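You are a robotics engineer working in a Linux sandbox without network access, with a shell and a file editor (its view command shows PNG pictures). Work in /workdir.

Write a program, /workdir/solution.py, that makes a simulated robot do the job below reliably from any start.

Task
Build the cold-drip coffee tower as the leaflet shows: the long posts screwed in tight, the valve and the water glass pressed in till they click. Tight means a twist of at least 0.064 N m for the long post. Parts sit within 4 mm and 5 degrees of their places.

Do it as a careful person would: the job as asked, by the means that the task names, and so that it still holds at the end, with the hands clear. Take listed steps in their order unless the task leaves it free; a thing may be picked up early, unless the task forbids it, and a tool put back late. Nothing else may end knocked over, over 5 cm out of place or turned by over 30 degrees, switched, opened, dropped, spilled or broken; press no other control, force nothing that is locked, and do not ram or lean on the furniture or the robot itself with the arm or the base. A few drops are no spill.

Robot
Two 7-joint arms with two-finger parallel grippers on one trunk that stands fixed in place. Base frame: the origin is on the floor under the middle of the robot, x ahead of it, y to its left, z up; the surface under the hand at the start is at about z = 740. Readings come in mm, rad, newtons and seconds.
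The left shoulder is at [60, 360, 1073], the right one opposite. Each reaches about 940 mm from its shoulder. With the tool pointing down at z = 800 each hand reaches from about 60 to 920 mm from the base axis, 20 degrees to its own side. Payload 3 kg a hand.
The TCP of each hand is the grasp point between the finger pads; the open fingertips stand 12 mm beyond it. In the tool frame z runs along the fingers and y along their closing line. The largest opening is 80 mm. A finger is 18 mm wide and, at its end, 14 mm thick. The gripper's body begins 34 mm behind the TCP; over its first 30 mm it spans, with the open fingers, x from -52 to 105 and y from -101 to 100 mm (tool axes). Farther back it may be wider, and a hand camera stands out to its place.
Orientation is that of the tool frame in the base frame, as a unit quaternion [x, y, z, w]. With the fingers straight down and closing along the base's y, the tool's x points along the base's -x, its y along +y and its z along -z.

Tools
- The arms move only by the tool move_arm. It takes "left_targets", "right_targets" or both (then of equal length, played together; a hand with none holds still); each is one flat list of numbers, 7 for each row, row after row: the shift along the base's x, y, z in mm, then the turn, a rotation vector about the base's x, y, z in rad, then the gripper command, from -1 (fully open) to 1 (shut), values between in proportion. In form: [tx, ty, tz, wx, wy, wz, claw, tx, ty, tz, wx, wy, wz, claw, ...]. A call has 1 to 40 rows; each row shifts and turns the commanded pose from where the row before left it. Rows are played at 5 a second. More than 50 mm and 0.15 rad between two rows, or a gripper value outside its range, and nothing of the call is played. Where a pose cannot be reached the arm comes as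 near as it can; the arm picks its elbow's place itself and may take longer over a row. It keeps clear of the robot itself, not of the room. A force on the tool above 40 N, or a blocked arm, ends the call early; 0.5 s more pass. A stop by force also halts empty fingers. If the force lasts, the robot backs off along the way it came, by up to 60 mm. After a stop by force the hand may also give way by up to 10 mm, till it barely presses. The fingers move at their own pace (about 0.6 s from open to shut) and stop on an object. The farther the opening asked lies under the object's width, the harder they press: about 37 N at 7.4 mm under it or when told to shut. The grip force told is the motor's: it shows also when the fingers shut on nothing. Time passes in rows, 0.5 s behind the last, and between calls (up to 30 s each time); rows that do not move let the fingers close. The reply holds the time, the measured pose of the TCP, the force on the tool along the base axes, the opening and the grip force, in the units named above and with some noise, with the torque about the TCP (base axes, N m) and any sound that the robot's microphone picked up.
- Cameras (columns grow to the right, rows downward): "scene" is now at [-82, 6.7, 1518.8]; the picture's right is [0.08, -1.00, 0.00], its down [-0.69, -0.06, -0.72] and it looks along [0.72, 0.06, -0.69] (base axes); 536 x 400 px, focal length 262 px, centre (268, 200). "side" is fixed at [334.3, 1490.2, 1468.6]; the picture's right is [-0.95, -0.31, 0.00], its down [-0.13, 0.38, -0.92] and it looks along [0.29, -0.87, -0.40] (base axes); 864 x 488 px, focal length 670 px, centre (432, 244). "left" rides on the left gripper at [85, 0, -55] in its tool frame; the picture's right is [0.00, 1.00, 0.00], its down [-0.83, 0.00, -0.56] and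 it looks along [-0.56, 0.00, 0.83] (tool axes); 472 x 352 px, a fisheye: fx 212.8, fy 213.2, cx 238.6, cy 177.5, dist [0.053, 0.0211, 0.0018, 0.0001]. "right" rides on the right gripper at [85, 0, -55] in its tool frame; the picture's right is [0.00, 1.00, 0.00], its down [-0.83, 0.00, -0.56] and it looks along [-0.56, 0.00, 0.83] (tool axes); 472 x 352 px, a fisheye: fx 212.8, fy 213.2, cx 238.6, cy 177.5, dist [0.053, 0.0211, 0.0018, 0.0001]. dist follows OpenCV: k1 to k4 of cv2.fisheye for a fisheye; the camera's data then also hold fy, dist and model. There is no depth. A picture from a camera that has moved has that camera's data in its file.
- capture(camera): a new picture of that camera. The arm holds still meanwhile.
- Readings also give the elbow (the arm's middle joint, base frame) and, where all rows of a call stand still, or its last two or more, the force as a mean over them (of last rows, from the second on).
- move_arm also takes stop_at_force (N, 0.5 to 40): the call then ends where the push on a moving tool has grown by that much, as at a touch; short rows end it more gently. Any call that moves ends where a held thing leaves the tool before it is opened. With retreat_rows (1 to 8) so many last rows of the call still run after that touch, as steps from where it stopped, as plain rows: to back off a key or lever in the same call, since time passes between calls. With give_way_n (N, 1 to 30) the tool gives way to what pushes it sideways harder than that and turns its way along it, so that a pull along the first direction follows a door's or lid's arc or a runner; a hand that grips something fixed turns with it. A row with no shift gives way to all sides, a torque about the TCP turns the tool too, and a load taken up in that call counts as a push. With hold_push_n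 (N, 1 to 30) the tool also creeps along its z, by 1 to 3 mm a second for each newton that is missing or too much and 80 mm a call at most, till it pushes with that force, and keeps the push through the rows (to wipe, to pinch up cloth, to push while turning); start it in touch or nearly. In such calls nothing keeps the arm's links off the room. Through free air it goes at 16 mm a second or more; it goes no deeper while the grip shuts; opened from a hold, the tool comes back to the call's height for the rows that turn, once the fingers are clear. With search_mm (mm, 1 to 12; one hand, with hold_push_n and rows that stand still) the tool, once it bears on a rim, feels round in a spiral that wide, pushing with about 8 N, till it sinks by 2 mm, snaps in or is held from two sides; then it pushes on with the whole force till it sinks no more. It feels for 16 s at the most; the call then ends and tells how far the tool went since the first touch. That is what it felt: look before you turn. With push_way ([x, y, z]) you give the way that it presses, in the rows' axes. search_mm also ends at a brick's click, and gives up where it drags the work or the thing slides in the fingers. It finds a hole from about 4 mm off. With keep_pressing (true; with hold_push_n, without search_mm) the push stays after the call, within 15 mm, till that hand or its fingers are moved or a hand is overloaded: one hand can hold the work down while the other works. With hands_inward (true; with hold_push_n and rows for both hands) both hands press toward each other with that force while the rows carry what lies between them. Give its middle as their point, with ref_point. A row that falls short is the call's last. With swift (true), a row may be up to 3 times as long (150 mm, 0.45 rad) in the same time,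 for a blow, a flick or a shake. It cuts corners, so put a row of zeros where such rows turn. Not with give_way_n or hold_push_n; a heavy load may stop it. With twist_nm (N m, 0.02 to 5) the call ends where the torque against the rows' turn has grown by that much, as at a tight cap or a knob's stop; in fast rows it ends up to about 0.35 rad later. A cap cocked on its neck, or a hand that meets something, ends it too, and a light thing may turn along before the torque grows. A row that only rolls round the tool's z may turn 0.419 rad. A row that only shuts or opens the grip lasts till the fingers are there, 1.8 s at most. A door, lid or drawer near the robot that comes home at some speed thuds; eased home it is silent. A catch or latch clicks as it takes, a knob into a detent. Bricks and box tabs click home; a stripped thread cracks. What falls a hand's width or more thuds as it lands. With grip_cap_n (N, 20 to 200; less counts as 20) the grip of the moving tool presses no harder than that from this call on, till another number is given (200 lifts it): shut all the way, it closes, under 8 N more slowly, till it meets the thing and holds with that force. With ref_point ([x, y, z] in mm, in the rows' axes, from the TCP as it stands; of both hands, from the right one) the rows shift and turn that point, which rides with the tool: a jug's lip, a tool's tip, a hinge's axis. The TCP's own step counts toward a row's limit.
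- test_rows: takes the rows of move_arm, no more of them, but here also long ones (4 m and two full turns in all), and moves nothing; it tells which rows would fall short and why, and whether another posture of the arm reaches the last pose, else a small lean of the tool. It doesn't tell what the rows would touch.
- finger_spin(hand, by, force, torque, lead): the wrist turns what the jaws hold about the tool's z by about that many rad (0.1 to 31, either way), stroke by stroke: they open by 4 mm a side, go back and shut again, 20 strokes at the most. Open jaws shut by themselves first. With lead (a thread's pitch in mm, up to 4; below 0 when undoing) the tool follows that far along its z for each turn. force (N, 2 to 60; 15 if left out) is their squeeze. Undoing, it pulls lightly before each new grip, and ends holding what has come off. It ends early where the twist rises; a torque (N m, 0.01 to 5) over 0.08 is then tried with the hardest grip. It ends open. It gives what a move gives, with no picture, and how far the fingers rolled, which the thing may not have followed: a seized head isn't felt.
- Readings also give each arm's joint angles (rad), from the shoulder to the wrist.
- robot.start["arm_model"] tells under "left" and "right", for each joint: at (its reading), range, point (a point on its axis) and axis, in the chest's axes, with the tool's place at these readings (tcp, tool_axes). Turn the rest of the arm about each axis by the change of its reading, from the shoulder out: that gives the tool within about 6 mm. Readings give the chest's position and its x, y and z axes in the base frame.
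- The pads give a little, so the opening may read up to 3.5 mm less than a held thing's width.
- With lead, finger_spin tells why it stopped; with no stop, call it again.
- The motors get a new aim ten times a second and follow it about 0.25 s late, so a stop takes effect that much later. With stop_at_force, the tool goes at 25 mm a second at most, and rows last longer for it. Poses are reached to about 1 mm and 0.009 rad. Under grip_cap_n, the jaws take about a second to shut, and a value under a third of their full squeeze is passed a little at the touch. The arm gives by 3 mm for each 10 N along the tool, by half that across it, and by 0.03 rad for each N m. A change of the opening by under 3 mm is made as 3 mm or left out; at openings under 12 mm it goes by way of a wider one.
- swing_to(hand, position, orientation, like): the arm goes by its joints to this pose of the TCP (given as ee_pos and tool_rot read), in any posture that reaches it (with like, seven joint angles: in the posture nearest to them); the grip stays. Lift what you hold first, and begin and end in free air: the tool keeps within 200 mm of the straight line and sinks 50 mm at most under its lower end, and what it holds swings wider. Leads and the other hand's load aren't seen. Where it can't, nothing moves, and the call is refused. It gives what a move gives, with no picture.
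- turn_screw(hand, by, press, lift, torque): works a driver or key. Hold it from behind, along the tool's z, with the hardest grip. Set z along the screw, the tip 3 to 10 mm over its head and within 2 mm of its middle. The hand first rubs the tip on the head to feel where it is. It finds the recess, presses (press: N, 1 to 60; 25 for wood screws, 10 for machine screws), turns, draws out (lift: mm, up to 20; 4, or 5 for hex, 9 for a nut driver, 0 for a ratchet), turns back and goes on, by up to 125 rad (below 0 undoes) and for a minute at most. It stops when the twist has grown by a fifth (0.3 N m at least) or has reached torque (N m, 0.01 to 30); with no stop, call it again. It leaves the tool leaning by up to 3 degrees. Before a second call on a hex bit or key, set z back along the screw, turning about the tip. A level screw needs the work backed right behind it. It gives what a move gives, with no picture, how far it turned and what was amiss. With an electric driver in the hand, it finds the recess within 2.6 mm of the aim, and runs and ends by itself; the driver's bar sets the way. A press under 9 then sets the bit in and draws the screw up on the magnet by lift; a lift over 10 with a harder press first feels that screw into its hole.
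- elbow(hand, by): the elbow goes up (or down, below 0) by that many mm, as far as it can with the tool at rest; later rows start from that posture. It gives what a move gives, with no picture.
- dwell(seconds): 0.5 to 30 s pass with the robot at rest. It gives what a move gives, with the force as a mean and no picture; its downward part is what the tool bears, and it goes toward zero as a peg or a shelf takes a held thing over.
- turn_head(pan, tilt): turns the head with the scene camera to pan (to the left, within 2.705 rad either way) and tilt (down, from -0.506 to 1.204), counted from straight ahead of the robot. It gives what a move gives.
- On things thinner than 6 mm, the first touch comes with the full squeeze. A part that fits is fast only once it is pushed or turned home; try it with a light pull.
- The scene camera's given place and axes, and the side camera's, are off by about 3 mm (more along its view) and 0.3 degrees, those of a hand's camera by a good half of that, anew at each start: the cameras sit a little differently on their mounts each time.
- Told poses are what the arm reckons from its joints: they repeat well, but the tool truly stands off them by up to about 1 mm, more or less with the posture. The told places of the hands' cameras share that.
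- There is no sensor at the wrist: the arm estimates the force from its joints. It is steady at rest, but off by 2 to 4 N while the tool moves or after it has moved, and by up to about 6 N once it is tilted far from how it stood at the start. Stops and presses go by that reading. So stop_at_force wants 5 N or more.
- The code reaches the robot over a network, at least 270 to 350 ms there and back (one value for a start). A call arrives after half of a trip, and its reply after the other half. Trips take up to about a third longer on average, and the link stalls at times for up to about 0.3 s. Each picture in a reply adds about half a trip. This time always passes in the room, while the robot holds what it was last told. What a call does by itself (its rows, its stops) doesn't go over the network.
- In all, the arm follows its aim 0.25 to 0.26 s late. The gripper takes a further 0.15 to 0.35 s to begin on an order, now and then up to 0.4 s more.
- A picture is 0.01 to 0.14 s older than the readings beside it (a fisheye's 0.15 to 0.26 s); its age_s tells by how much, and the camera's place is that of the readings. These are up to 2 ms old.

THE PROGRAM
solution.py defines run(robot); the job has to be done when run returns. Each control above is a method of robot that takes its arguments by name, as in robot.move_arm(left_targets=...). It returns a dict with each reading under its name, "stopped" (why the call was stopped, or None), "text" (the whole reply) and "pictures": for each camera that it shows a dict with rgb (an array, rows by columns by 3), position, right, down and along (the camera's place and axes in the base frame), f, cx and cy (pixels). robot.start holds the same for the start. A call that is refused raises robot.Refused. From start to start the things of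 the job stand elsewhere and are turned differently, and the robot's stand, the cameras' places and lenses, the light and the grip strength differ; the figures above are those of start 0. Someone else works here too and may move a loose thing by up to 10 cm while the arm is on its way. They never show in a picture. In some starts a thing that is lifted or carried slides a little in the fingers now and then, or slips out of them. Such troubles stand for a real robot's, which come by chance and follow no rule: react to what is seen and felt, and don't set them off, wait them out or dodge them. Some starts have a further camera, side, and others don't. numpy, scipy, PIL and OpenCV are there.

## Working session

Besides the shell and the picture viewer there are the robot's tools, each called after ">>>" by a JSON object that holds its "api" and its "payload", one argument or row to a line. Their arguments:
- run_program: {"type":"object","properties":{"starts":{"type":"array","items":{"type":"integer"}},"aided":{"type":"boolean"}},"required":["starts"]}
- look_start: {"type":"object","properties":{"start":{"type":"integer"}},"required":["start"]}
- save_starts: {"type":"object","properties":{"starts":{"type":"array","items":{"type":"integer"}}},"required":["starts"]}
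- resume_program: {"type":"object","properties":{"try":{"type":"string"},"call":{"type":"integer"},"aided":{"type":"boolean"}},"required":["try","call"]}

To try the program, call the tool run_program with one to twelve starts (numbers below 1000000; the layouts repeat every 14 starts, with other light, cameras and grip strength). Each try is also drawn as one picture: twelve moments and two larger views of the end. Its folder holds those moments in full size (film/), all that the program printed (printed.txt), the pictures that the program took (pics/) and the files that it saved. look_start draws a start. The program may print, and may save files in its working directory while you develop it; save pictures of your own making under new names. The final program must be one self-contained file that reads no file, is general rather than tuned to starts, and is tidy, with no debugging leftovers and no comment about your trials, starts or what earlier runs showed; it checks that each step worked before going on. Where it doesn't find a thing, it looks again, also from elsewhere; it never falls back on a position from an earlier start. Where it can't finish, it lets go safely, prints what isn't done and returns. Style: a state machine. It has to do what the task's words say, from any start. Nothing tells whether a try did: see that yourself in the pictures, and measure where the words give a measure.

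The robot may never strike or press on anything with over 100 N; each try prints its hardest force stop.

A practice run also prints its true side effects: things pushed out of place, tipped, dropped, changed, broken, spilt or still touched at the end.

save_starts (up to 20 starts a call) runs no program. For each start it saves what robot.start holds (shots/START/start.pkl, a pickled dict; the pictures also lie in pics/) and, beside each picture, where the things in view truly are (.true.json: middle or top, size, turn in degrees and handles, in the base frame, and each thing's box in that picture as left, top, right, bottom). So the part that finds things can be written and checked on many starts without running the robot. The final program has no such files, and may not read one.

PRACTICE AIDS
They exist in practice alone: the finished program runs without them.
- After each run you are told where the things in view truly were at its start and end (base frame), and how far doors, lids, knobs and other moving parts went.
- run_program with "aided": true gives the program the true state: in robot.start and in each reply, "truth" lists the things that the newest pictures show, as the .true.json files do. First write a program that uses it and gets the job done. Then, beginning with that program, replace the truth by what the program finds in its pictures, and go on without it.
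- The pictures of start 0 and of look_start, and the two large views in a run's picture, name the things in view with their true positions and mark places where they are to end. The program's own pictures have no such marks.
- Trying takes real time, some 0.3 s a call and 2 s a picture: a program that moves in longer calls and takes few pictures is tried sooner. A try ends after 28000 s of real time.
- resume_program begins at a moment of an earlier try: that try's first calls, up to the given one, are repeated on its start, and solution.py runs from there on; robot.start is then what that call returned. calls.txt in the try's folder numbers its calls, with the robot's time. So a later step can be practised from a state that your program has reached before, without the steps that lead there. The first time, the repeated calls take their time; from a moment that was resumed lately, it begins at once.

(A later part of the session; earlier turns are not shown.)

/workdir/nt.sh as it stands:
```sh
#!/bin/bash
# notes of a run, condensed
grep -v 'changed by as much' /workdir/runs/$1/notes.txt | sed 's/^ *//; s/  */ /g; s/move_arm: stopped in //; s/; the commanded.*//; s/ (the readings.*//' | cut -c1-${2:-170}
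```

>>> {"api": "run_program", "payload": {
  "starts": [2,3,6,10],
  "aided": true
}}

```text
start 2: the program ran to its end; ended at 1150 s after 543 calls; force stops 0; side effects: none; picture: runs/017_start2/film.png
truly, at the start (base frame, mm): tower base middle [777.0, 51.0, 749.0], turned -70.0 degrees; cup shelf middle [850.0, 377.0, 773.0], turned -88.0 degrees; top shelf middle [871.0, -324.0, 774.0], turned -85.0 degrees; short post middle [802.0, 237.0, 795.0], turned -88.0 degrees; short post middle [857.0, 239.0, 795.0], turned -88.0 degrees; short post middle [912.0, 240.0, 795.0], turned -88.0 degrees; coffee flask middle [722.0, -136.0, 782.0], turned 94.0 degrees; grounds cup middle [625.0, -263.0, 767.0], turned 101.0 degrees; drip screen middle [738.0, -436.0, 764.0], turned -19.0 degrees; walnut lid middle [745.0, 204.0, 764.0], turned 99.0 degrees; long post middle [729.0, 430.0, 819.0], turned -88.0 degrees; long post middle [730.0, 370.0, 819.0], turned -88.0 degrees; long post middle [732.0, 310.0, 819.0], turned -88.0 degrees; drip valve middle [899.0, -224.0, 762.0], turned -110.0 degrees; water glass middle [792.0, -117.0, 771.0], turned 66.0 degrees; glassware board middle [812.0, -282.0, 769.0], turned -85.0 degrees
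truly, at the end (base frame, mm): tower base middle [735.0, 71.0, 749.0], turned -71.0 degrees; cup shelf middle [736.0, 71.0, 881.0], turned 169.0 degrees; top shelf middle [737.0, 71.0, 962.0], turned -71.0 degrees; short post middle [748.0, 132.0, 919.0], turned -55.0 degrees; short post middle [677.0, 51.0, 919.0], turned 109.0 degrees; short post middle [783.0, 30.0, 919.0], turned -116.0 degrees; coffee flask middle [735.0, 71.0, 787.0], turned -130.0 degrees; grounds cup middle [737.0, 70.0, 867.0], turned -149.0 degrees; drip screen middle [737.0, 69.0, 901.0], turned 19.0 degrees; walnut lid middle [737.0, 72.0, 1066.0], turned 119.0 degrees; long post middle [723.0, 10.0, 815.0], turned 113.0 degrees; long post middle [688.0, 112.0, 815.0], turned -4.0 degrees; long post middle [794.0, 91.0, 815.0], turned -166.0 degrees; drip valve middle [737.0, 71.0, 962.0], turned -19.0 degrees; water glass middle [737.0, 71.0, 1019.0], turned 51.0 degrees
drip screen: it has slipped out
drip screen: it lies otherwise than it did
valve: it lies otherwise than it did
valve: it has slipped out
water glass: it has slipped out
The tower is built.

start 3: the program ran to its end; ended at 1405 s after 660 calls; force stops 0; side effects: wj tower lid on the floor; picture: runs/017_start3/film.png
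truly, at the start (base frame, mm): tower base middle [735.0, 122.0, 749.0], turned -102.0 degrees; cup shelf middle [812.0, 469.0, 773.0], turned -93.0 degrees; top shelf middle [802.0, -226.0, 774.0], turned -92.0 degrees; short post middle [754.0, 333.0, 795.0], turned -93.0 degrees; short post middle [809.0, 330.0, 795.0], turned -93.0 degrees; short post middle [863.0, 328.0, 795.0], turned -93.0 degrees; coffee flask middle [599.0, -23.0, 782.0], turned 166.0 degrees; grounds cup middle [620.0, -234.0, 783.0], turned 85.0 degrees; drip screen middle [661.0, -365.0, 757.0], turned 74.0 degrees; walnut lid middle [889.0, 264.0, 760.0], turned -26.0 degrees; long post middle [694.0, 530.0, 819.0], turned -93.0 degrees; long post middle [692.0, 470.0, 819.0], turned -93.0 degrees; long post middle [689.0, 411.0, 819.0], turned -93.0 degrees; drip valve middle [577.0, 120.0, 752.0], turned -148.0 degrees; water glass middle [810.0, -47.0, 779.0], turned -75.0 degrees; glassware board middle [748.0, -177.0, 769.0], turned -92.0 degrees
truly, at the end (base frame, mm): tower base middle [734.0, 122.0, 749.0], turned -103.0 degrees; cup shelf middle [734.0, 122.0, 881.0], turned 137.0 degrees; top shelf middle [735.0, 123.0, 962.0], turned -103.0 degrees; short post middle [674.0, 136.0, 919.0], turned -109.0 degrees; short post middle [753.0, 63.0, 919.0], turned -148.0 degrees; short post middle [777.0, 168.0, 919.0], turned -132.0 degrees; coffee flask middle [734.0, 123.0, 787.0], turned -152.0 degrees; grounds cup middle [734.0, 122.0, 867.0], turned -48.0 degrees; drip screen middle [733.0, 121.0, 901.0], turned -29.0 degrees; walnut lid middle [871.0, -171.0, 15.0], turned -15.0 degrees; long post middle [794.0, 107.0, 815.0], turned -42.0 degrees; long post middle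 [691.0, 77.0, 815.0], turned 138.0 degrees; long post middle [716.0, 181.0, 815.0], turned 103.0 degrees; drip valve middle [735.0, 123.0, 962.0], turned 176.0 degrees; water glass middle [735.0, 123.0, 1019.0], turned -136.0 degrees; post board middle [769.0, 422.0, 754.0], turned -93.0 degrees
valve: it lies otherwise than it did
water glass: the right hand finds no way
water glass: the right hand finds no way
water glass: the right hand met something
water glass: it is no longer there
lid: it is no longer there
lid: it has slipped out
lid: it is no longer there
lid: it is nowhere to be seen
lid: it is nowhere to be seen
lid: no hand can get at it
Not done: lid

start 6: the program ran to its end; ended at 1324 s after 680 calls; force stops 0; side effects: none; picture: runs/017_start6/film.png
truly, at the start (base frame, mm): tower base middle [739.0, 76.0, 749.0], turned -83.0 degrees; cup shelf middle [794.0, 425.0, 773.0], turned -91.0 degrees; top shelf middle [810.0, -261.0, 774.0], turned -82.0 degrees; short post middle [740.0, 287.0, 795.0], turned -91.0 degrees; short post middle [795.0, 286.0, 795.0], turned -91.0 degrees; short post middle [850.0, 286.0, 795.0], turned -91.0 degrees; coffee flask middle [582.0, 2.0, 776.0], turned -103.0 degrees; grounds cup middle [659.0, -230.0, 785.0], turned -82.0 degrees; drip screen middle [686.0, -294.0, 767.0], turned -159.0 degrees; walnut lid middle [624.0, 223.0, 760.0], turned -40.0 degrees; long post middle [675.0, 483.0, 819.0], turned -91.0 degrees; long post middle [674.0, 423.0, 819.0], turned -91.0 degrees; long post middle [673.0, 363.0, 819.0], turned -91.0 degrees; drip valve middle [623.0, -81.0, 754.0], turned 173.0 degrees; water glass middle [780.0, -134.0, 779.0], turned 25.0 degrees; post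 board middle [753.0, 377.0, 754.0], turned -91.0 degrees
truly, at the end (base frame, mm): tower base middle [730.0, 82.0, 749.0], turned -85.0 degrees; cup shelf middle [729.0, 82.0, 881.0], turned -85.0 degrees; top shelf middle [729.0, 81.0, 962.0], turned -85.0 degrees; short post middle [756.0, 138.0, 919.0], turned 92.0 degrees; short post middle [667.0, 76.0, 919.0], turned -87.0 degrees; short post middle [765.0, 31.0, 919.0], turned -128.0 degrees; coffee flask middle [730.0, 82.0, 787.0], turned -82.0 degrees; grounds cup middle [730.0, 81.0, 867.0], turned 134.0 degrees; drip screen middle [730.0, 81.0, 901.0], turned 146.0 degrees; walnut lid middle [729.0, 80.0, 1066.0], turned -51.0 degrees; long post middle [703.0, 26.0, 815.0], turned -112.0 degrees; long post middle [694.0, 133.0, 815.0], turned 106.0 degrees; long post middle [791.0, 87.0, 815.0], turned 117.0 degrees; drip valve middle [729.0, 81.0, 962.0], turned -153.0 degrees; water glass middle [729.0, 81.0, 1019.0], turned -93.0 degrees
top shelf: it does not go in
top shelf: it does not go in
The tower is built.

start 10: the program ran to its end; ended at 1097 s after 479 calls; force stops 0; side effects: none; picture: runs/017_start10/film.png
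truly, at the start (base frame, mm): tower base middle [690.0, 67.0, 749.0], turned -97.0 degrees; cup shelf middle [759.0, 438.0, 773.0], turned -88.0 degrees; top shelf middle [822.0, -308.0, 774.0], turned -93.0 degrees; short post middle [712.0, 298.0, 795.0], turned -88.0 degrees; short post middle [767.0, 300.0, 795.0], turned -88.0 degrees; short post middle [822.0, 302.0, 795.0], turned -88.0 degrees; coffee flask middle [903.0, -154.0, 786.0], turned -131.0 degrees; grounds cup middle [571.0, -225.0, 766.0], turned 92.0 degrees; drip screen middle [603.0, -379.0, 762.0], turned -140.0 degrees; walnut lid middle [592.0, 202.0, 754.0], turned -92.0 degrees; long post middle [637.0, 491.0, 819.0], turned -88.0 degrees; long post middle [639.0, 431.0, 819.0], turned -88.0 degrees; long post middle [641.0, 371.0, 819.0], turned -88.0 degrees; drip valve middle [812.0, -174.0, 762.0], turned 30.0 degrees; water glass middle [639.0, -84.0, 769.0], turned 170.0 degrees; glassware board middle [769.0, -258.0, 769.0], turned -93.0 degrees
truly, at the end (base frame, mm): tower base middle [690.0, 68.0, 749.0], turned -97.0 degrees; cup shelf middle [689.0, 67.0, 881.0], turned 23.0 degrees; top shelf middle [691.0, 68.0, 962.0], turned -97.0 degrees; short post middle [628.0, 75.0, 919.0], turned -128.0 degrees; short post middle [714.0, 10.0, 919.0], turned -112.0 degrees; short post middle [727.0, 117.0, 919.0], turned 80.0 degrees; coffee flask middle [689.0, 68.0, 787.0], turned -107.0 degrees; grounds cup middle [690.0, 67.0, 867.0], turned 131.0 degrees; drip screen middle [691.0, 66.0, 901.0], turned 143.0 degrees; walnut lid middle [691.0, 68.0, 1066.0], turned -23.0 degrees; long post middle [751.0, 60.0, 815.0], turned -17.0 degrees; long post middle [652.0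, 18.0, 815.0], turned 61.0 degrees; long post middle [665.0, 125.0, 815.0], turned 88.0 degrees; drip valve middle [691.0, 68.0, 962.0], turned -55.0 degrees; water glass middle [691.0, 68.0, 1019.0], turned -158.0 degrees; post board middle [721.0, 388.0, 754.0], turned -88.0 degrees
The tower is built.
```

```bash
cd /workdir; cp -r src v/src_017; ./nt.sh 017_start3 150 | awk '/valve/{f=1} f' | tail -n 210
```

```text
load 0.67 [-0.23 0.35 -0.18] 0.07 gap 14.80
375 822s == carry short post 3
setting l c0.1 tilt15 phi-15 h59
376 826s == insert short post 3
load 0.66 [0.32 -0.05 -0.27] 0.09 gap 14.80
tower 0.65 0 [-0.02 0.29 0.32] [0.13 0.11 0.68]
load 0.54 [0.23 -0.03 -0.15] 0.03 gap 14.80
tower 0.64 0 [0.1 0.05 0.2 ] [0.09 0.11 -0.05]
peck [0. 0.] 0.00 -> [0.89 0.11 0.69] True
382 837s == press short post 3
384 840s == check short post 3
tower 0.61 0 [0.05 0.22 0.29] [0.15 0.15 0.07]
sits [0.63 0.5 0.43 0.34 0.28] [0.07 -0.09 0.38] 0.41
385 840s == accept short post 3
TRUTH short post 3 [-0.1 -1. -0.5] 0 base [-0.2 -0.3 -0. ] 0
385 840s == choose short post 3
plan top shelf r c1.4 tilt15 phi-15 h24 seat
385 840s == grasp top shelf
follow 0.71 [-0.61 -0.04 0.83] 0.64
follow 0.70 [-0.19 0.27 0.43] 0.58
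gap -0.40 [-0.11 0.8 0.12]
395 860s == lift top shelf
load 0.59 [-0.38 0.32 0.11] 0.21 gap 37.60
397 861s == carry top shelf
setting r c0.2 tilt15 phi-15 h24
398 866s == insert top shelf
load 0.48 [0.16 0.08 -0.09] 0.09 gap 37.60
tower 0.48 2 [-0.1 -0.56 0.45] [0.02 -0.06 0.38]
load 0.51 [0. 0.03 0. ] 0.03 gap 37.60
tower 0.48 2 [0.04 -0.06 0.56] [0.03 -0.1 1.21]
peck [0. 0.] 0.00 -> [0.12 0.51 12.19] True
load 0.46 [-0.09 0.01 0.01] 0.38 gap 37.60
peck [-0.3 -0.65] -0.09 -> [-0.04 -1.13 12.69] True
load 0.47 [0.01 0.02 -0. ] 0.02 gap 37.60
peck [-0.59 0.29] -1.03 -> [-0.52 0.69 -0.22] True
412 898s == press top shelf
414 901s == check top shelf
tower 0.28 2 [-0.2 -0.29 0.68] [-0.05 0.05 -1.32]
sits [0.68 0.62 0.31 0.26 0.25] [-0.02 0.51 0.47] 0.58
415 901s == accept top shelf
TRUTH top shelf [-0.1 1.3 -0.2] 0 base [-0.1 0.3 -0. ] 0
415 901s == choose top shelf
plan valve l c6.3 tilt14 phi-90 h51 [662.16 328.08 761.22]
415 901s == grasp valve
follow 0.70 [0.79 0.69 -0.93] 0.96
follow 0.67 [-0.18 0.1 0.66] 0.77
gap -1.30 [-0.18 0.32 0.08]
425 938s == lift valve
load 0.61 [0.27 0.42 -0.51] 0.07 gap 28.30
427 939s == carry valve
setting l c0.1 tilt15 phi-90 h51
428 943s == lay valve
load 0.59 [0.46 0.1 -0.11] 0.05 gap 28.30
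433 951s == choose valve
plan valve l c2.6 tilt30 phi-45 h56 seat
433 951s == grasp valve
follow 0.22 [-0.86 -0.75 0.16] 0.22
rival 0.56 [-0.66 -11.26 1.08] 2.49
!! valve: it lies otherwise than it did
435 954s == recover valve
435 954s == choose valve
plan valve l c3.0 tilt31 phi-45 h56 seat
435 954s == grasp valve
follow 0.58 [-0.29 -0.15 -0.19] 0.21
follow 0.57 [0.04 0.02 -0.05] 0.16
gap -2.50 [0.75 0.23 -0.13]
444 970s == lift valve
load 0.51 [-0.09 0.04 0.09] 0.04 gap 27.10
446 972s == carry valve
setting l c1.5 tilt45 phi-45 h56
447 978s == insert valve
held [0.48 0.46 0.4 0.36 0.5 0.53 0.36] [0.3, 5.9, 8.0, 10.2, 3.9, 1.6, 10.3] True
load 0.53 [-2.78 0.17 1.64] 3.50 gap 27.10
tower 0.65 0 [-0.24 1.82 -0.55] [0.13 0.17 -0.88]
load 0.52 [0.33 -0.08 -0.14] 0.23 gap 27.10
tower 0.61 0 [0.15 -0.25 -0.42] [0.07 0.14 -0.65]
peck [0. 0.] 0.00 -> [0.52 0.31 23.71] True
453 989s == press valve
[454] heard: snap
load 0.26 [0.22 0.05 0.1 ] 0.05 gap 27.00
press 1.93
458 1001s == accept valve
TRUTH valve [-0. -1.2 -0.3] 0 base [-0. -1.2 -0. ] 0
458 1001s == choose valve
plan water glass r c2.0 tilt30 phi60 h66 seat
458 1001s == grasp water glass
follow 0.60 [-0.12 -2.98 0.21] 0.30
follow 0.54 [-0.19 -0.08 0. ] 0.18
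rival 0.54 [0. 0. 0.] 0.00
gap -0.90 [0.03 -0.01 -0.41]
468 1024s == lift water glass
load 0.30 [0.02 0.33 -0.12] 0.10 gap 57.10
470 1025s == carry water glass
setting r c1.4 tilt60 phi60 h66
!! water glass: the right hand finds no way
470 1025s == recover water glass
load 0.49 [-0. 0. -0.01] 0.01 gap 57.10
472 1028s == carry water glass
setting r c1.4 tilt60 phi60 h66
!! water glass: the right hand finds no way
472 1028s == recover water glass
held [0.6 0.68 0.66 0.39 0.38 0.39 0.63] [0.1, 5.4, 3.8, 6.8, 20.0, 16.9, 3.3] True
load 0.68 [7.35 -0.03 10.03] 10.26 gap 57.10
474 1031s == find_rest water glass
474 1031s == carry water glass
setting r c1.9 tilt43 phi50 h66
475 1038s == lay water glass
load 0.74 [0. 0.04 0.1 ] 0.07 gap 57.10
!! water glass: the right hand met something
477 1041s == recover water glass
load 0.73 [0.05 -0.01 -0.04] 0.02 gap 57.10
479 1042s == find_rest water glass
479 1042s == carry water glass
setting r c1.7 tilt43 phi50 h66
480 1047s == lay water glass
load 0.77 [0.03 0.01 -0.1 ] 0.02 gap 57.10
485 1055s == choose water glass
plan water glass r c1.6 tilt45 phi-45 h61 seat
485 1055s == grasp water glass
follow 0.42 [-1.59 0.12 0.35] 2.11
rival 0.55 [-5.66 -0.03 -5.01] 9.50
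!! water glass: it is no longer there
487 1063s == recover water glass
487 1063s == choose water glass
487 1063s == search water glass
found [[(0.75, 'water glass', [664, -262, 780]), (0.55, 'water glass', [679, -277, 779])]]
TRUTH water glass [-0.4 0.9 -1.1] 90 base [-0. -1.2 -0. ] 0
495 1074s == choose water glass
plan water glass r c1.6 tilt45 phi-45 h61 seat
495 1074s == grasp water glass
follow 0.73 [0.66 -0.4 0.75] 0.20
follow 0.70 [0.06 -0.24 0.24] 0.03
gap -1.40 [-0.47 0.17 0.52]
504 1097s == lift water glass
load 0.70 [-0.67 -0.19 1.21] 0.42 gap 56.60
506 1098s == carry water glass
setting r c0.7 tilt45 phi-45 h61
507 1104s == insert water glass
load 0.61 [0.31 -0.14 -0.12] 0.29 gap 56.60
tower 0.71 0 [-0.59 -3.03 0.04] [-0.31 0.25 0.23]
supports [0.41 0.19 -0. ] 0.00
load 0.60 [0.18 -0.05 -0.09] 0.17 gap 56.60
tower 0.66 0 [-0.42 -0. 0.08] [-0.37 0.36 -0.34]
supports [0.52 0.41 -0.01] 0.00
peck [0. 0.] 0.00 -> [-0.57 -0.17 2. ] True
513 1115s == press water glass
[514] heard: snap
load 0.56 [0.64 0. -0.97] 0.95 gap 56.50
press 0.96
518 1125s == accept water glass
TRUTH water glass [2. 2.8 0.3] 0 base [1. 1.8 -0. ] 0
518 1125s == choose water glass
plan lid l c3.2 tilt30 phi-45 h29 seat
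518 1125s == grasp lid
follow 0.47 [0.19 -0.38 0.52] 1.82
rival 0.48 [0.39 -1.31 -0.5 ] 0.55
follow 0.39 [-0.01 -0.29 -0.17] 0.24
rival 0.40 [0.27 -1.02 0.01] 1.59
!! lid: it is no longer there
523 1139s == recover lid
523 1139s == choose lid
523 1139s == search lid
found [[(0.69, 'lid', [888, 264, 760]), (0.69, 'lid', [888, 264, 760])]]
TRUTH lid [-0.4 -0.2 0.2] 16 base [1. 1.8 -0. ] 0
531 1153s == choose lid
plan lid l c3.2 tilt31 phi45 h29 seat
531 1153s == grasp lid
follow 0.70 [-0.19 0.13 0.41] 0.83
follow 0.75 [-0.1 -0.2 0.19] 0.82
gap -1.50 [1.06 0.28 0.09]
540 1168s == lift lid
load 0.64 [-0.24 0.45 -0.05] 0.19 gap 14.50
542 1170s == carry lid
setting l c0.8 tilt45 phi45 h30
[543] row 7 (left hand): the held thing left the tool
[543] heard: thud
!! lid: it has slipped out
543 1173s == recover lid
543 1173s == choose lid
543 1173s == search lid
[544] heard: thud
found [[(0.43, 'lid', [810, 176, 995])]]
TRUTH lid [60.7 -346.9 -980.1] 143 base [1. 1.8 -0. ] 0
559 1196s == choose lid
plan lid l c5.9 tilt79 phi-75 h27 seat
559 1196s == grasp lid
follow -0.02 [-0.16 0.07 -0.19] 0.27
rival 0.26 [-22.4 -5.61 -12.87] 106.83
!! lid: it is no longer there
561 1206s == recover lid
561 1206s == choose lid
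561 1206s == search lid
!! lid: it is nowhere to be seen
602 1289s == recover lid
602 1289s == choose lid
602 1289s == search lid
!! lid: it is nowhere to be seen
643 1368s == recover lid
643 1368s == choose lid
643 1368s == search lid
found [[(0.41, 'lid', [986, 312, 786])]]
TRUTH lid [-115.5 -482.8 -771. ] 143 base [1. 1.8 -0. ] 0
659 1396s == choose lid
plan lid NONE seat
!! lid: no hand can get at it
659 1396s == recover lid
659 1396s == choose lid
659 1396s == finish lid
660 1405s == report lid
!! Not done: lid
```

View /workdir/runs/017_start3/film.png

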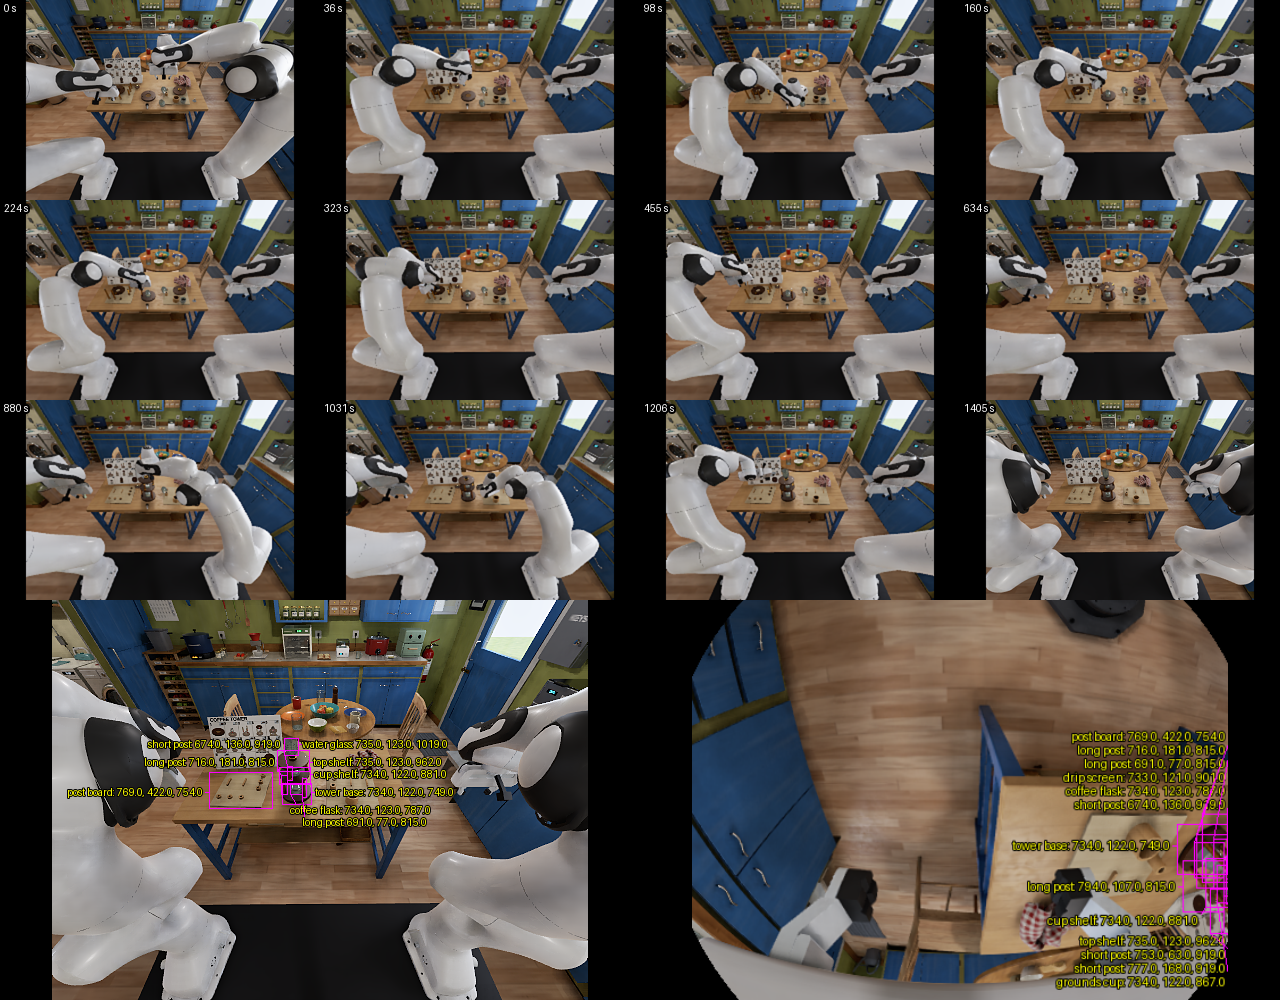

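```bash
cd /workdir; ./nt.sh 017_start2 150 | grep -v '^follow 0.[5-9]\|^load 0.[5-9]. \[-\?0\.[0-9]* -\?0\.[0-9]* -\?0\.\|^tower 0.[5-9]' | grep -v '== \(lift\|carry\|accept\|choose\|press\|check\)'
```

```text
4 3s == survey base
TRUTH drip screen [1.6 -4.8 0.4] 26
38 51s == draw_base base
shift [-42. 18. 0.] 0.12
base 0.67 [2.81 -1.94 0. ]
plan flask l c0.5 tilt17 phi0 h67 seat
46 96s == grasp flask
rival 0.52 [0.02 0.1 0.11] 0.22
gap -1.00 [0.34 -0.26 0.44]
load 0.62 [-0.22 0.77 1.15] 0.35 gap 38.60
setting l c0.0 tilt0 phi0 h67
58 120s == insert flask
peck [0. 0.] 0.00 -> [0.55 -0.66 0.46] True
sits [0.74 0.68 0.47] [0.12 -0.46 0.54] 0.41
TRUTH flask [0.4 -0.8 -0.2] 0 base [0.4 0.2 -0. ] 0
foresee valve 7.74
plan long post 1 l c0.0 tilt0 phi-0 h107 seat
67 132s == grasp long post 1
gap 0.70 [0.42 0.6 -0.4 ]
setting l c0.0 tilt0 phi0 h107
79 171s == insert long post 1
peck [0. 0.] 0.00 -> [-0.41 -0.11 5.81] True
85 180s == reach_post long post 1
85 180s == screw long post 1
stroke 3.97 [1.58 0.81 115.6 ]
stroke 3.99 [2.68 2.21 115.6 ]
stroke 3.99 [1.48 0.81 116. ]
stroke 1.49 [-0.82 -0.09 114.9 ]
115 246s == tighten long post 1
[119] finger_spin: the twist at the wrist rose to the torque asked for
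spin 2.20 23.60 3 [-0.02 0.31 115.9 ]
[123] finger_spin: the twist at the wrist rose to the torque asked for
spin 0.04 23.64 2 [-0.1 0.2 116.8]
TRUTH long post 1 [0.7 -0.6 0.1] 0 base [0.3 -0.3 -0. ] 0
plan long post 2 l c0.0 tilt0 phi-0 h107 seat
125 286s == grasp long post 2
gap 0.70 [0.06 -0.1 0.73]
setting l c0.0 tilt0 phi-0 h106
137 311s == insert long post 2
peck [0. 0.] 0.00 -> [-0.43 0.18 5.85] True
143 320s == reach_post long post 2
143 320s == screw long post 2
173 384s == tighten long post 2
[177] finger_spin: the twist at the wrist rose to the torque asked for
spin 1.12 22.36 3 [-1.29 -0.04 115.4 ]
[181] finger_spin: the twist at the wrist rose to the torque asked for
spin 0.00 22.36 2 [0.5 0.2 116.3]
TRUTH long post 2 [0.6 -0.3 0.1] 0 base [0.3 -0.1 -0. ] 0
plan long post 3 l c0.0 tilt0 phi-0 h107 seat
183 423s == grasp long post 3
gap 0.40 [0.33 -0.36 -0.78]
setting l c0.0 tilt0 phi-0 h107
195 447s == insert long post 3
peck [0. 0.] 0.00 -> [1.1 -0.31 6.51] True
201 456s == reach_post long post 3
201 456s == screw long post 3
stroke 2.08 [-0.96 -1.99 115. ]
231 521s == tighten long post 3
[235] finger_spin: the twist at the wrist rose to the torque asked for
spin 1.54 22.87 3 [-0.96 -1.09 115.9 ]
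[239] finger_spin: the twist at the wrist rose to the torque asked for
spin 0.00 22.87 2 [-0.2 0.3 115.8]
TRUTH long post 3 [0.4 -0.2 0.1] 0 base [0.4 -0. -0. ] 0
plan cup shelf l c0.7 tilt0 phi-0 h5 seat
241 560s == grasp cup shelf
gap -1.10 [0.15 0.32 -0.39]
load 0.46 [-0.12 -0.01 -0.03] 0.27 gap 50.20
setting l c0.0 tilt0 phi-0 h5
253 583s == insert cup shelf
load 0.44 [0.06 0.25 -0.05] 0.26 gap 50.20
load 0.44 [-0.02 -0.05 0.04] 0.04 gap 50.20
peck [0. 0.] 0.00 -> [0.18 0.61 0.76] True
tower 0.35 2 [0.12 0.07 0.94] [0.12 0.06 -0.01]
sits [0.71 0.63 0.36 0.34 0.29] [0.28 0.01 -0.42] 0.09
TRUTH cup shelf [0.2 -0.2 0.6] 0 base [0.2 -0.2 -0. ] 0
plan grounds cup l c2.4 tilt36 phi-45 h66 seat
262 597s == grasp grounds cup
gap -0.70 [1.24 0.66 0.6 ]
held [0.52 0.46 0.51 0.5 0.57 0.52 0.42] [0.7, 8.2, 5.8, 2.8, 2.0, 1.6, 10.5] True
setting l c0.9 tilt48 phi-48 h65
274 625s == insert grounds cup
peck [0. 0.] 0.00 -> [-0.01 0.81 -0.49] True
sits [0.66 0.42 0.28 0.32 0.24 0.21 0.17 0.21 0.22] [1.22 -0.44 -0.04] 0.19
TRUTH grounds cup [1.4 -0.9 -0.6] 0 base [0.4 0.1 -0. ] 0
plan drip screen r c1.3 tilt4 phi15 h32 seat
283 641s == grasp drip screen
gap -2.30 [-0.57 0.67 -0.17]
held [0.19 0.48 0.47 0.45 0.42 0.43 0.29] [0.2, 10.9, 12.7, 9.2, 7.5, 9.8, 6.7] True
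load 0.48 [1.97 0.29 11.12] 4.16 gap 10.70
setting r c0.1 tilt11 phi11 h42
[296] row 4 (right hand): the held thing left the tool
!! drip screen: it has slipped out
296 666s == recover drip screen
296 666s == search drip screen
found [[(0.62, 'drip screen', [748, -411, 768])]]
TRUTH drip screen [0.6 -2.7 -1.3] 0 base [0.4 0.1 -0. ] 0
plan drip screen r c1.3 tilt5 phi-15 h32 seat
304 676s == grasp drip screen
rival 0.65 [-0.01 -1.95 -2.02] 13.15
!! drip screen: it lies otherwise than it did
306 686s == recover drip screen
plan drip screen r c1.4 tilt15 phi-15 h32 seat
306 686s == grasp drip screen
gap -1.10 [0.03 -0.26 -0.37]
held [0.41 0.44 0.27 0.27 0.42 0.27 0.41] [0.4, 0.6, 9.0, 11.7, 0.8, 7.5, 2.3] True
load 0.41 [0.2 0.4 0.01] 0.15 gap 11.90
setting r c0.5 tilt15 phi-15 h32
318 709s == insert drip screen
supports [0.55 -0.48 -0. ] 0.00
supports [0.42 -0.44 -0. ] 0.00
peck [0. 0.] 0.00 -> [0.55 -0.67 1.03] True
supports [0.58 -0.57 -0. ] 0.00
sits [0.5 0.4 0.3 0.33 0.33] [0.14 -0.37 -0.23] 0.57
TRUTH drip screen [1.1 -1.3 0.2] 0 base [0.1 0.7 -0. ] 0
plan short post 1 l c0.0 tilt0 phi-0 h65 seat
327 723s == grasp short post 1
gap 0.40 [0.5 0.24 0.05]
setting l c0.0 tilt0 phi-0 h64
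340 751s == insert short post 1
peck [0. 0.] 0.00 -> [0.35 -0.05 0.07] True
sits [0.74 0.62 0.56 0.51 0.46] [0.2 0.24 -0.03] 0.49
TRUTH short post 1 [1.1 0. -0.5] 0 base [0.1 -0.1 -0. ] 0
plan short post 2 l c0.2 tilt15 phi-15 h59 seat
349 766s == grasp short post 2
gap 0.40 [-0.01 0.38 0.6 ]
held [0.63 0.66 0.63 0.58 0.49 0.61 0.43] [0.3, 0.5, 0.7, 4.3, 5.8, 1.9, 7.9] True
setting l c0.1 tilt15 phi-15 h58
361 794s == insert short post 2
held [0.52 0.42 0.55 0.42 0.57 0.46 0.45] [0.2, 8.0, 2.5, 13.5, 0.6, 2.3, 5.5] True
peck [0. 0.] 0.00 -> [-0.02 0.21 0.89] True
sits [0.55 0.4 0.28 0.23 0.2 ] [-0.12 0.08 0.61] 0.60
TRUTH short post 2 [0.3 -1. -0.5] 0 base [-0.4 -0.2 -0. ] 0
plan short post 3 l c0.7 tilt30 phi30 h59 seat
370 808s == grasp short post 3
gap 0.40 [0.38 -0.44 1.15]
held [0.63 0.66 0.49 0.65 0.39 0.47 0.5 ] [0.6, 2.7, 8.2, 1.0, 9.1, 2.4, 6.5] True
setting l c0.3 tilt31 phi31 h58
382 830s == insert short post 3
held [0.55 0.63 0.59 0.46 0.52 0.46 0.39] [0.1, 2.0, 0.4, 5.9, 2.1, 4.4, 8.8] True
load 0.63 [-2.06 0.07 0.6 ] 0.36 gap 14.80
peck [0. 0.] 0.00 -> [0.65 0.33 0.47] True
sits [0.75 0.7 0.68 0.62 0.58] [-0.32 -0.15 -0.06] 0.38
TRUTH short post 3 [1.1 -0. -0.5] 0 base [-0.2 0.1 -0. ] 0
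plan top shelf r c1.4 tilt15 phi-15 h24 seat
391 844s == grasp top shelf
gap -1.50 [0.31 -0.59 -0.08]
setting r c0.1 tilt15 phi-15 h24
404 873s == insert top shelf
peck [0. 0.] 0.00 -> [0.33 0.7 -0.81] True
tower 0.30 2 [0.21 0.02 0.4 ] [0.05 0.1 0.09]
sits [0.7 0.59 0.32 0.29 0.24] [0.73 -0.09 -0.18] 0.25
TRUTH top shelf [0.9 0.1 -0.2] 0 base [-0.1 0.1 -0. ] 0
plan valve r c7.7 tilt28 phi105 h45 [781.2 -469.59 751.23]
413 888s == grasp valve
follow 0.49 [-0.07 -0.43 0.12] 1.75
rival 0.52 [0.2 0.09 -1.57] 1.77
rival 0.52 [0.03 0.09 -0.38] 0.49
gap -0.60 [0.06 0.15 -0.11]
held [0.47 0.45 0.45 0.48 0.45 0.52 0.51] [0.5, 10.7, 2.2, 13.2, 11.5, 12.5, 11.8] True
load 0.52 [9.77 0.4 30.84] 43.88 gap 29.00
held [0.52 0.45 0.53 0.52 0.57 0.54 0.54] [0.2, 1.7, 0.7, 4.5, 4.2, 5.2, 6.6] True
load 0.57 [-3.53 0.02 2.33] 0.31 gap 29.00
setting r c0.1 tilt14 phi61 h46
427 932s == lay valve
held [0.57 0.58 0.6 0.58 0.58 0.55 0.56] [0.2, 1.7, 5.4, 2.4, 3.7, 7.1, 5.6] True
plan valve r c2.6 tilt30 phi-45 h56 seat
432 940s == grasp valve
follow -0.05 [0.4 0.44 -0.08] 0.06
rival 0.56 [9.21 -29.22 -3.09] 4.05
!! valve: it lies otherwise than it did
434 948s == recover valve
plan valve r c3.1 tilt33 phi-45 h56 seat
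434 948s == grasp valve
gap -0.90 [0.31 0.45 0.2 ]
held [0.59 0.63 0.58 0.54 0.62 0.65 0.6 ] [0.4, 0.6, 1.9, 1.2, 3.1, 1.5, 4.1] True
setting r c1.3 tilt46 phi-46 h56
[446] row 3 (right hand): the held thing left the tool
!! valve: it has slipped out
446 966s == recover valve
446 966s == search valve
found [[(0.63, 'valve', [791, -495, 753])]]
TRUTH valve [-0.2 0.3 -0.7] 75 base [-0.1 0.1 -0. ] 0
plan valve r c6.1 tilt23 phi-60 h53 seat
454 976s == grasp valve
gap -0.60 [0.11 0.01 -0.09]
setting r c3.3 tilt60 phi-60 h53
466 1001s == insert valve
peck [0. 0.] 0.00 -> [-0.36 0.13 23.08] True
[473] heard: snap
held [0.04 0.11 0.09 0.08 0.09 0.08 0.1 ] [0.3, 3.6, 9.6, 6.1, 8.5, 8.0, 6.1] True
load 0.04 [-0.33 -0.04 -0.06] 0.01 gap 29.00
press 1.09
TRUTH valve [-0.3 1.2 -0.3] 0 base [-1.3 1.2 -0. ] 0
plan water glass r c0.9 tilt3 phi-45 h61 seat
477 1024s == grasp water glass
gap -0.60 [0.64 0.53 0.12]
setting r c0.7 tilt45 phi-45 h61
[489] row 4 (right hand): the held thing left the tool
!! water glass: it has slipped out
489 1044s == recover water glass
489 1044s == search water glass
found [[(0.8, 'water glass', [747, -74, 770]), (0.8, 'water glass', [747, -74, 770])]]
TRUTH water glass [-0.6 0.3 -1.2] 90 base [-1.3 1.2 -0. ] 0
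plan water glass r c5.7 tilt28 phi105 h66 seat
497 1055s == grasp water glass
gap -0.90 [0.21 -0.24 0.26]
load 0.67 [0.02 0.76 1.02] 0.49 gap 57.10
setting r c4.4 tilt105 phi105 h66
509 1078s == insert water glass
tower 0.00 2 [0. 0. 0.] [0. 0. 0.]
tower 0.23 2 [4.22 0.86 0.05] [-0.01 -0. 1.01]
peck [0. 0.] 0.00 -> [0.04 0.09 0.99] True
[516] heard: snap
press -0.07
TRUTH water glass [0.7 2.2 0.3] 0 base [-1.3 1.2 -0. ] 0
plan lid l c1.0 tilt15 phi-15 h27 seat
520 1104s == grasp lid
gap -1.20 [0.32 0.61 -0.12]
load 0.42 [0.15 0.22 -0.04] 0.05 gap 14.80
setting l c0.1 tilt15 phi-15 h27
533 1132s == insert lid
load 0.40 [0.16 0.06 -0.17] 0.29 gap 14.80
load 0.39 [0.3 0.15 -0.41] 0.22 gap 14.80
peck [0. 0.] 0.00 -> [-0.52 0.05 1.25] True
sits [0.62 0.55 0.27] [-0.09 0.21 0.74] 0.14
TRUTH lid [0.2 0.7 0.1] 0 base [-1.8 -0.3 -0. ] 0
542 1145s == finish lid
543 1150s == report lid
!! The tower is built.
```

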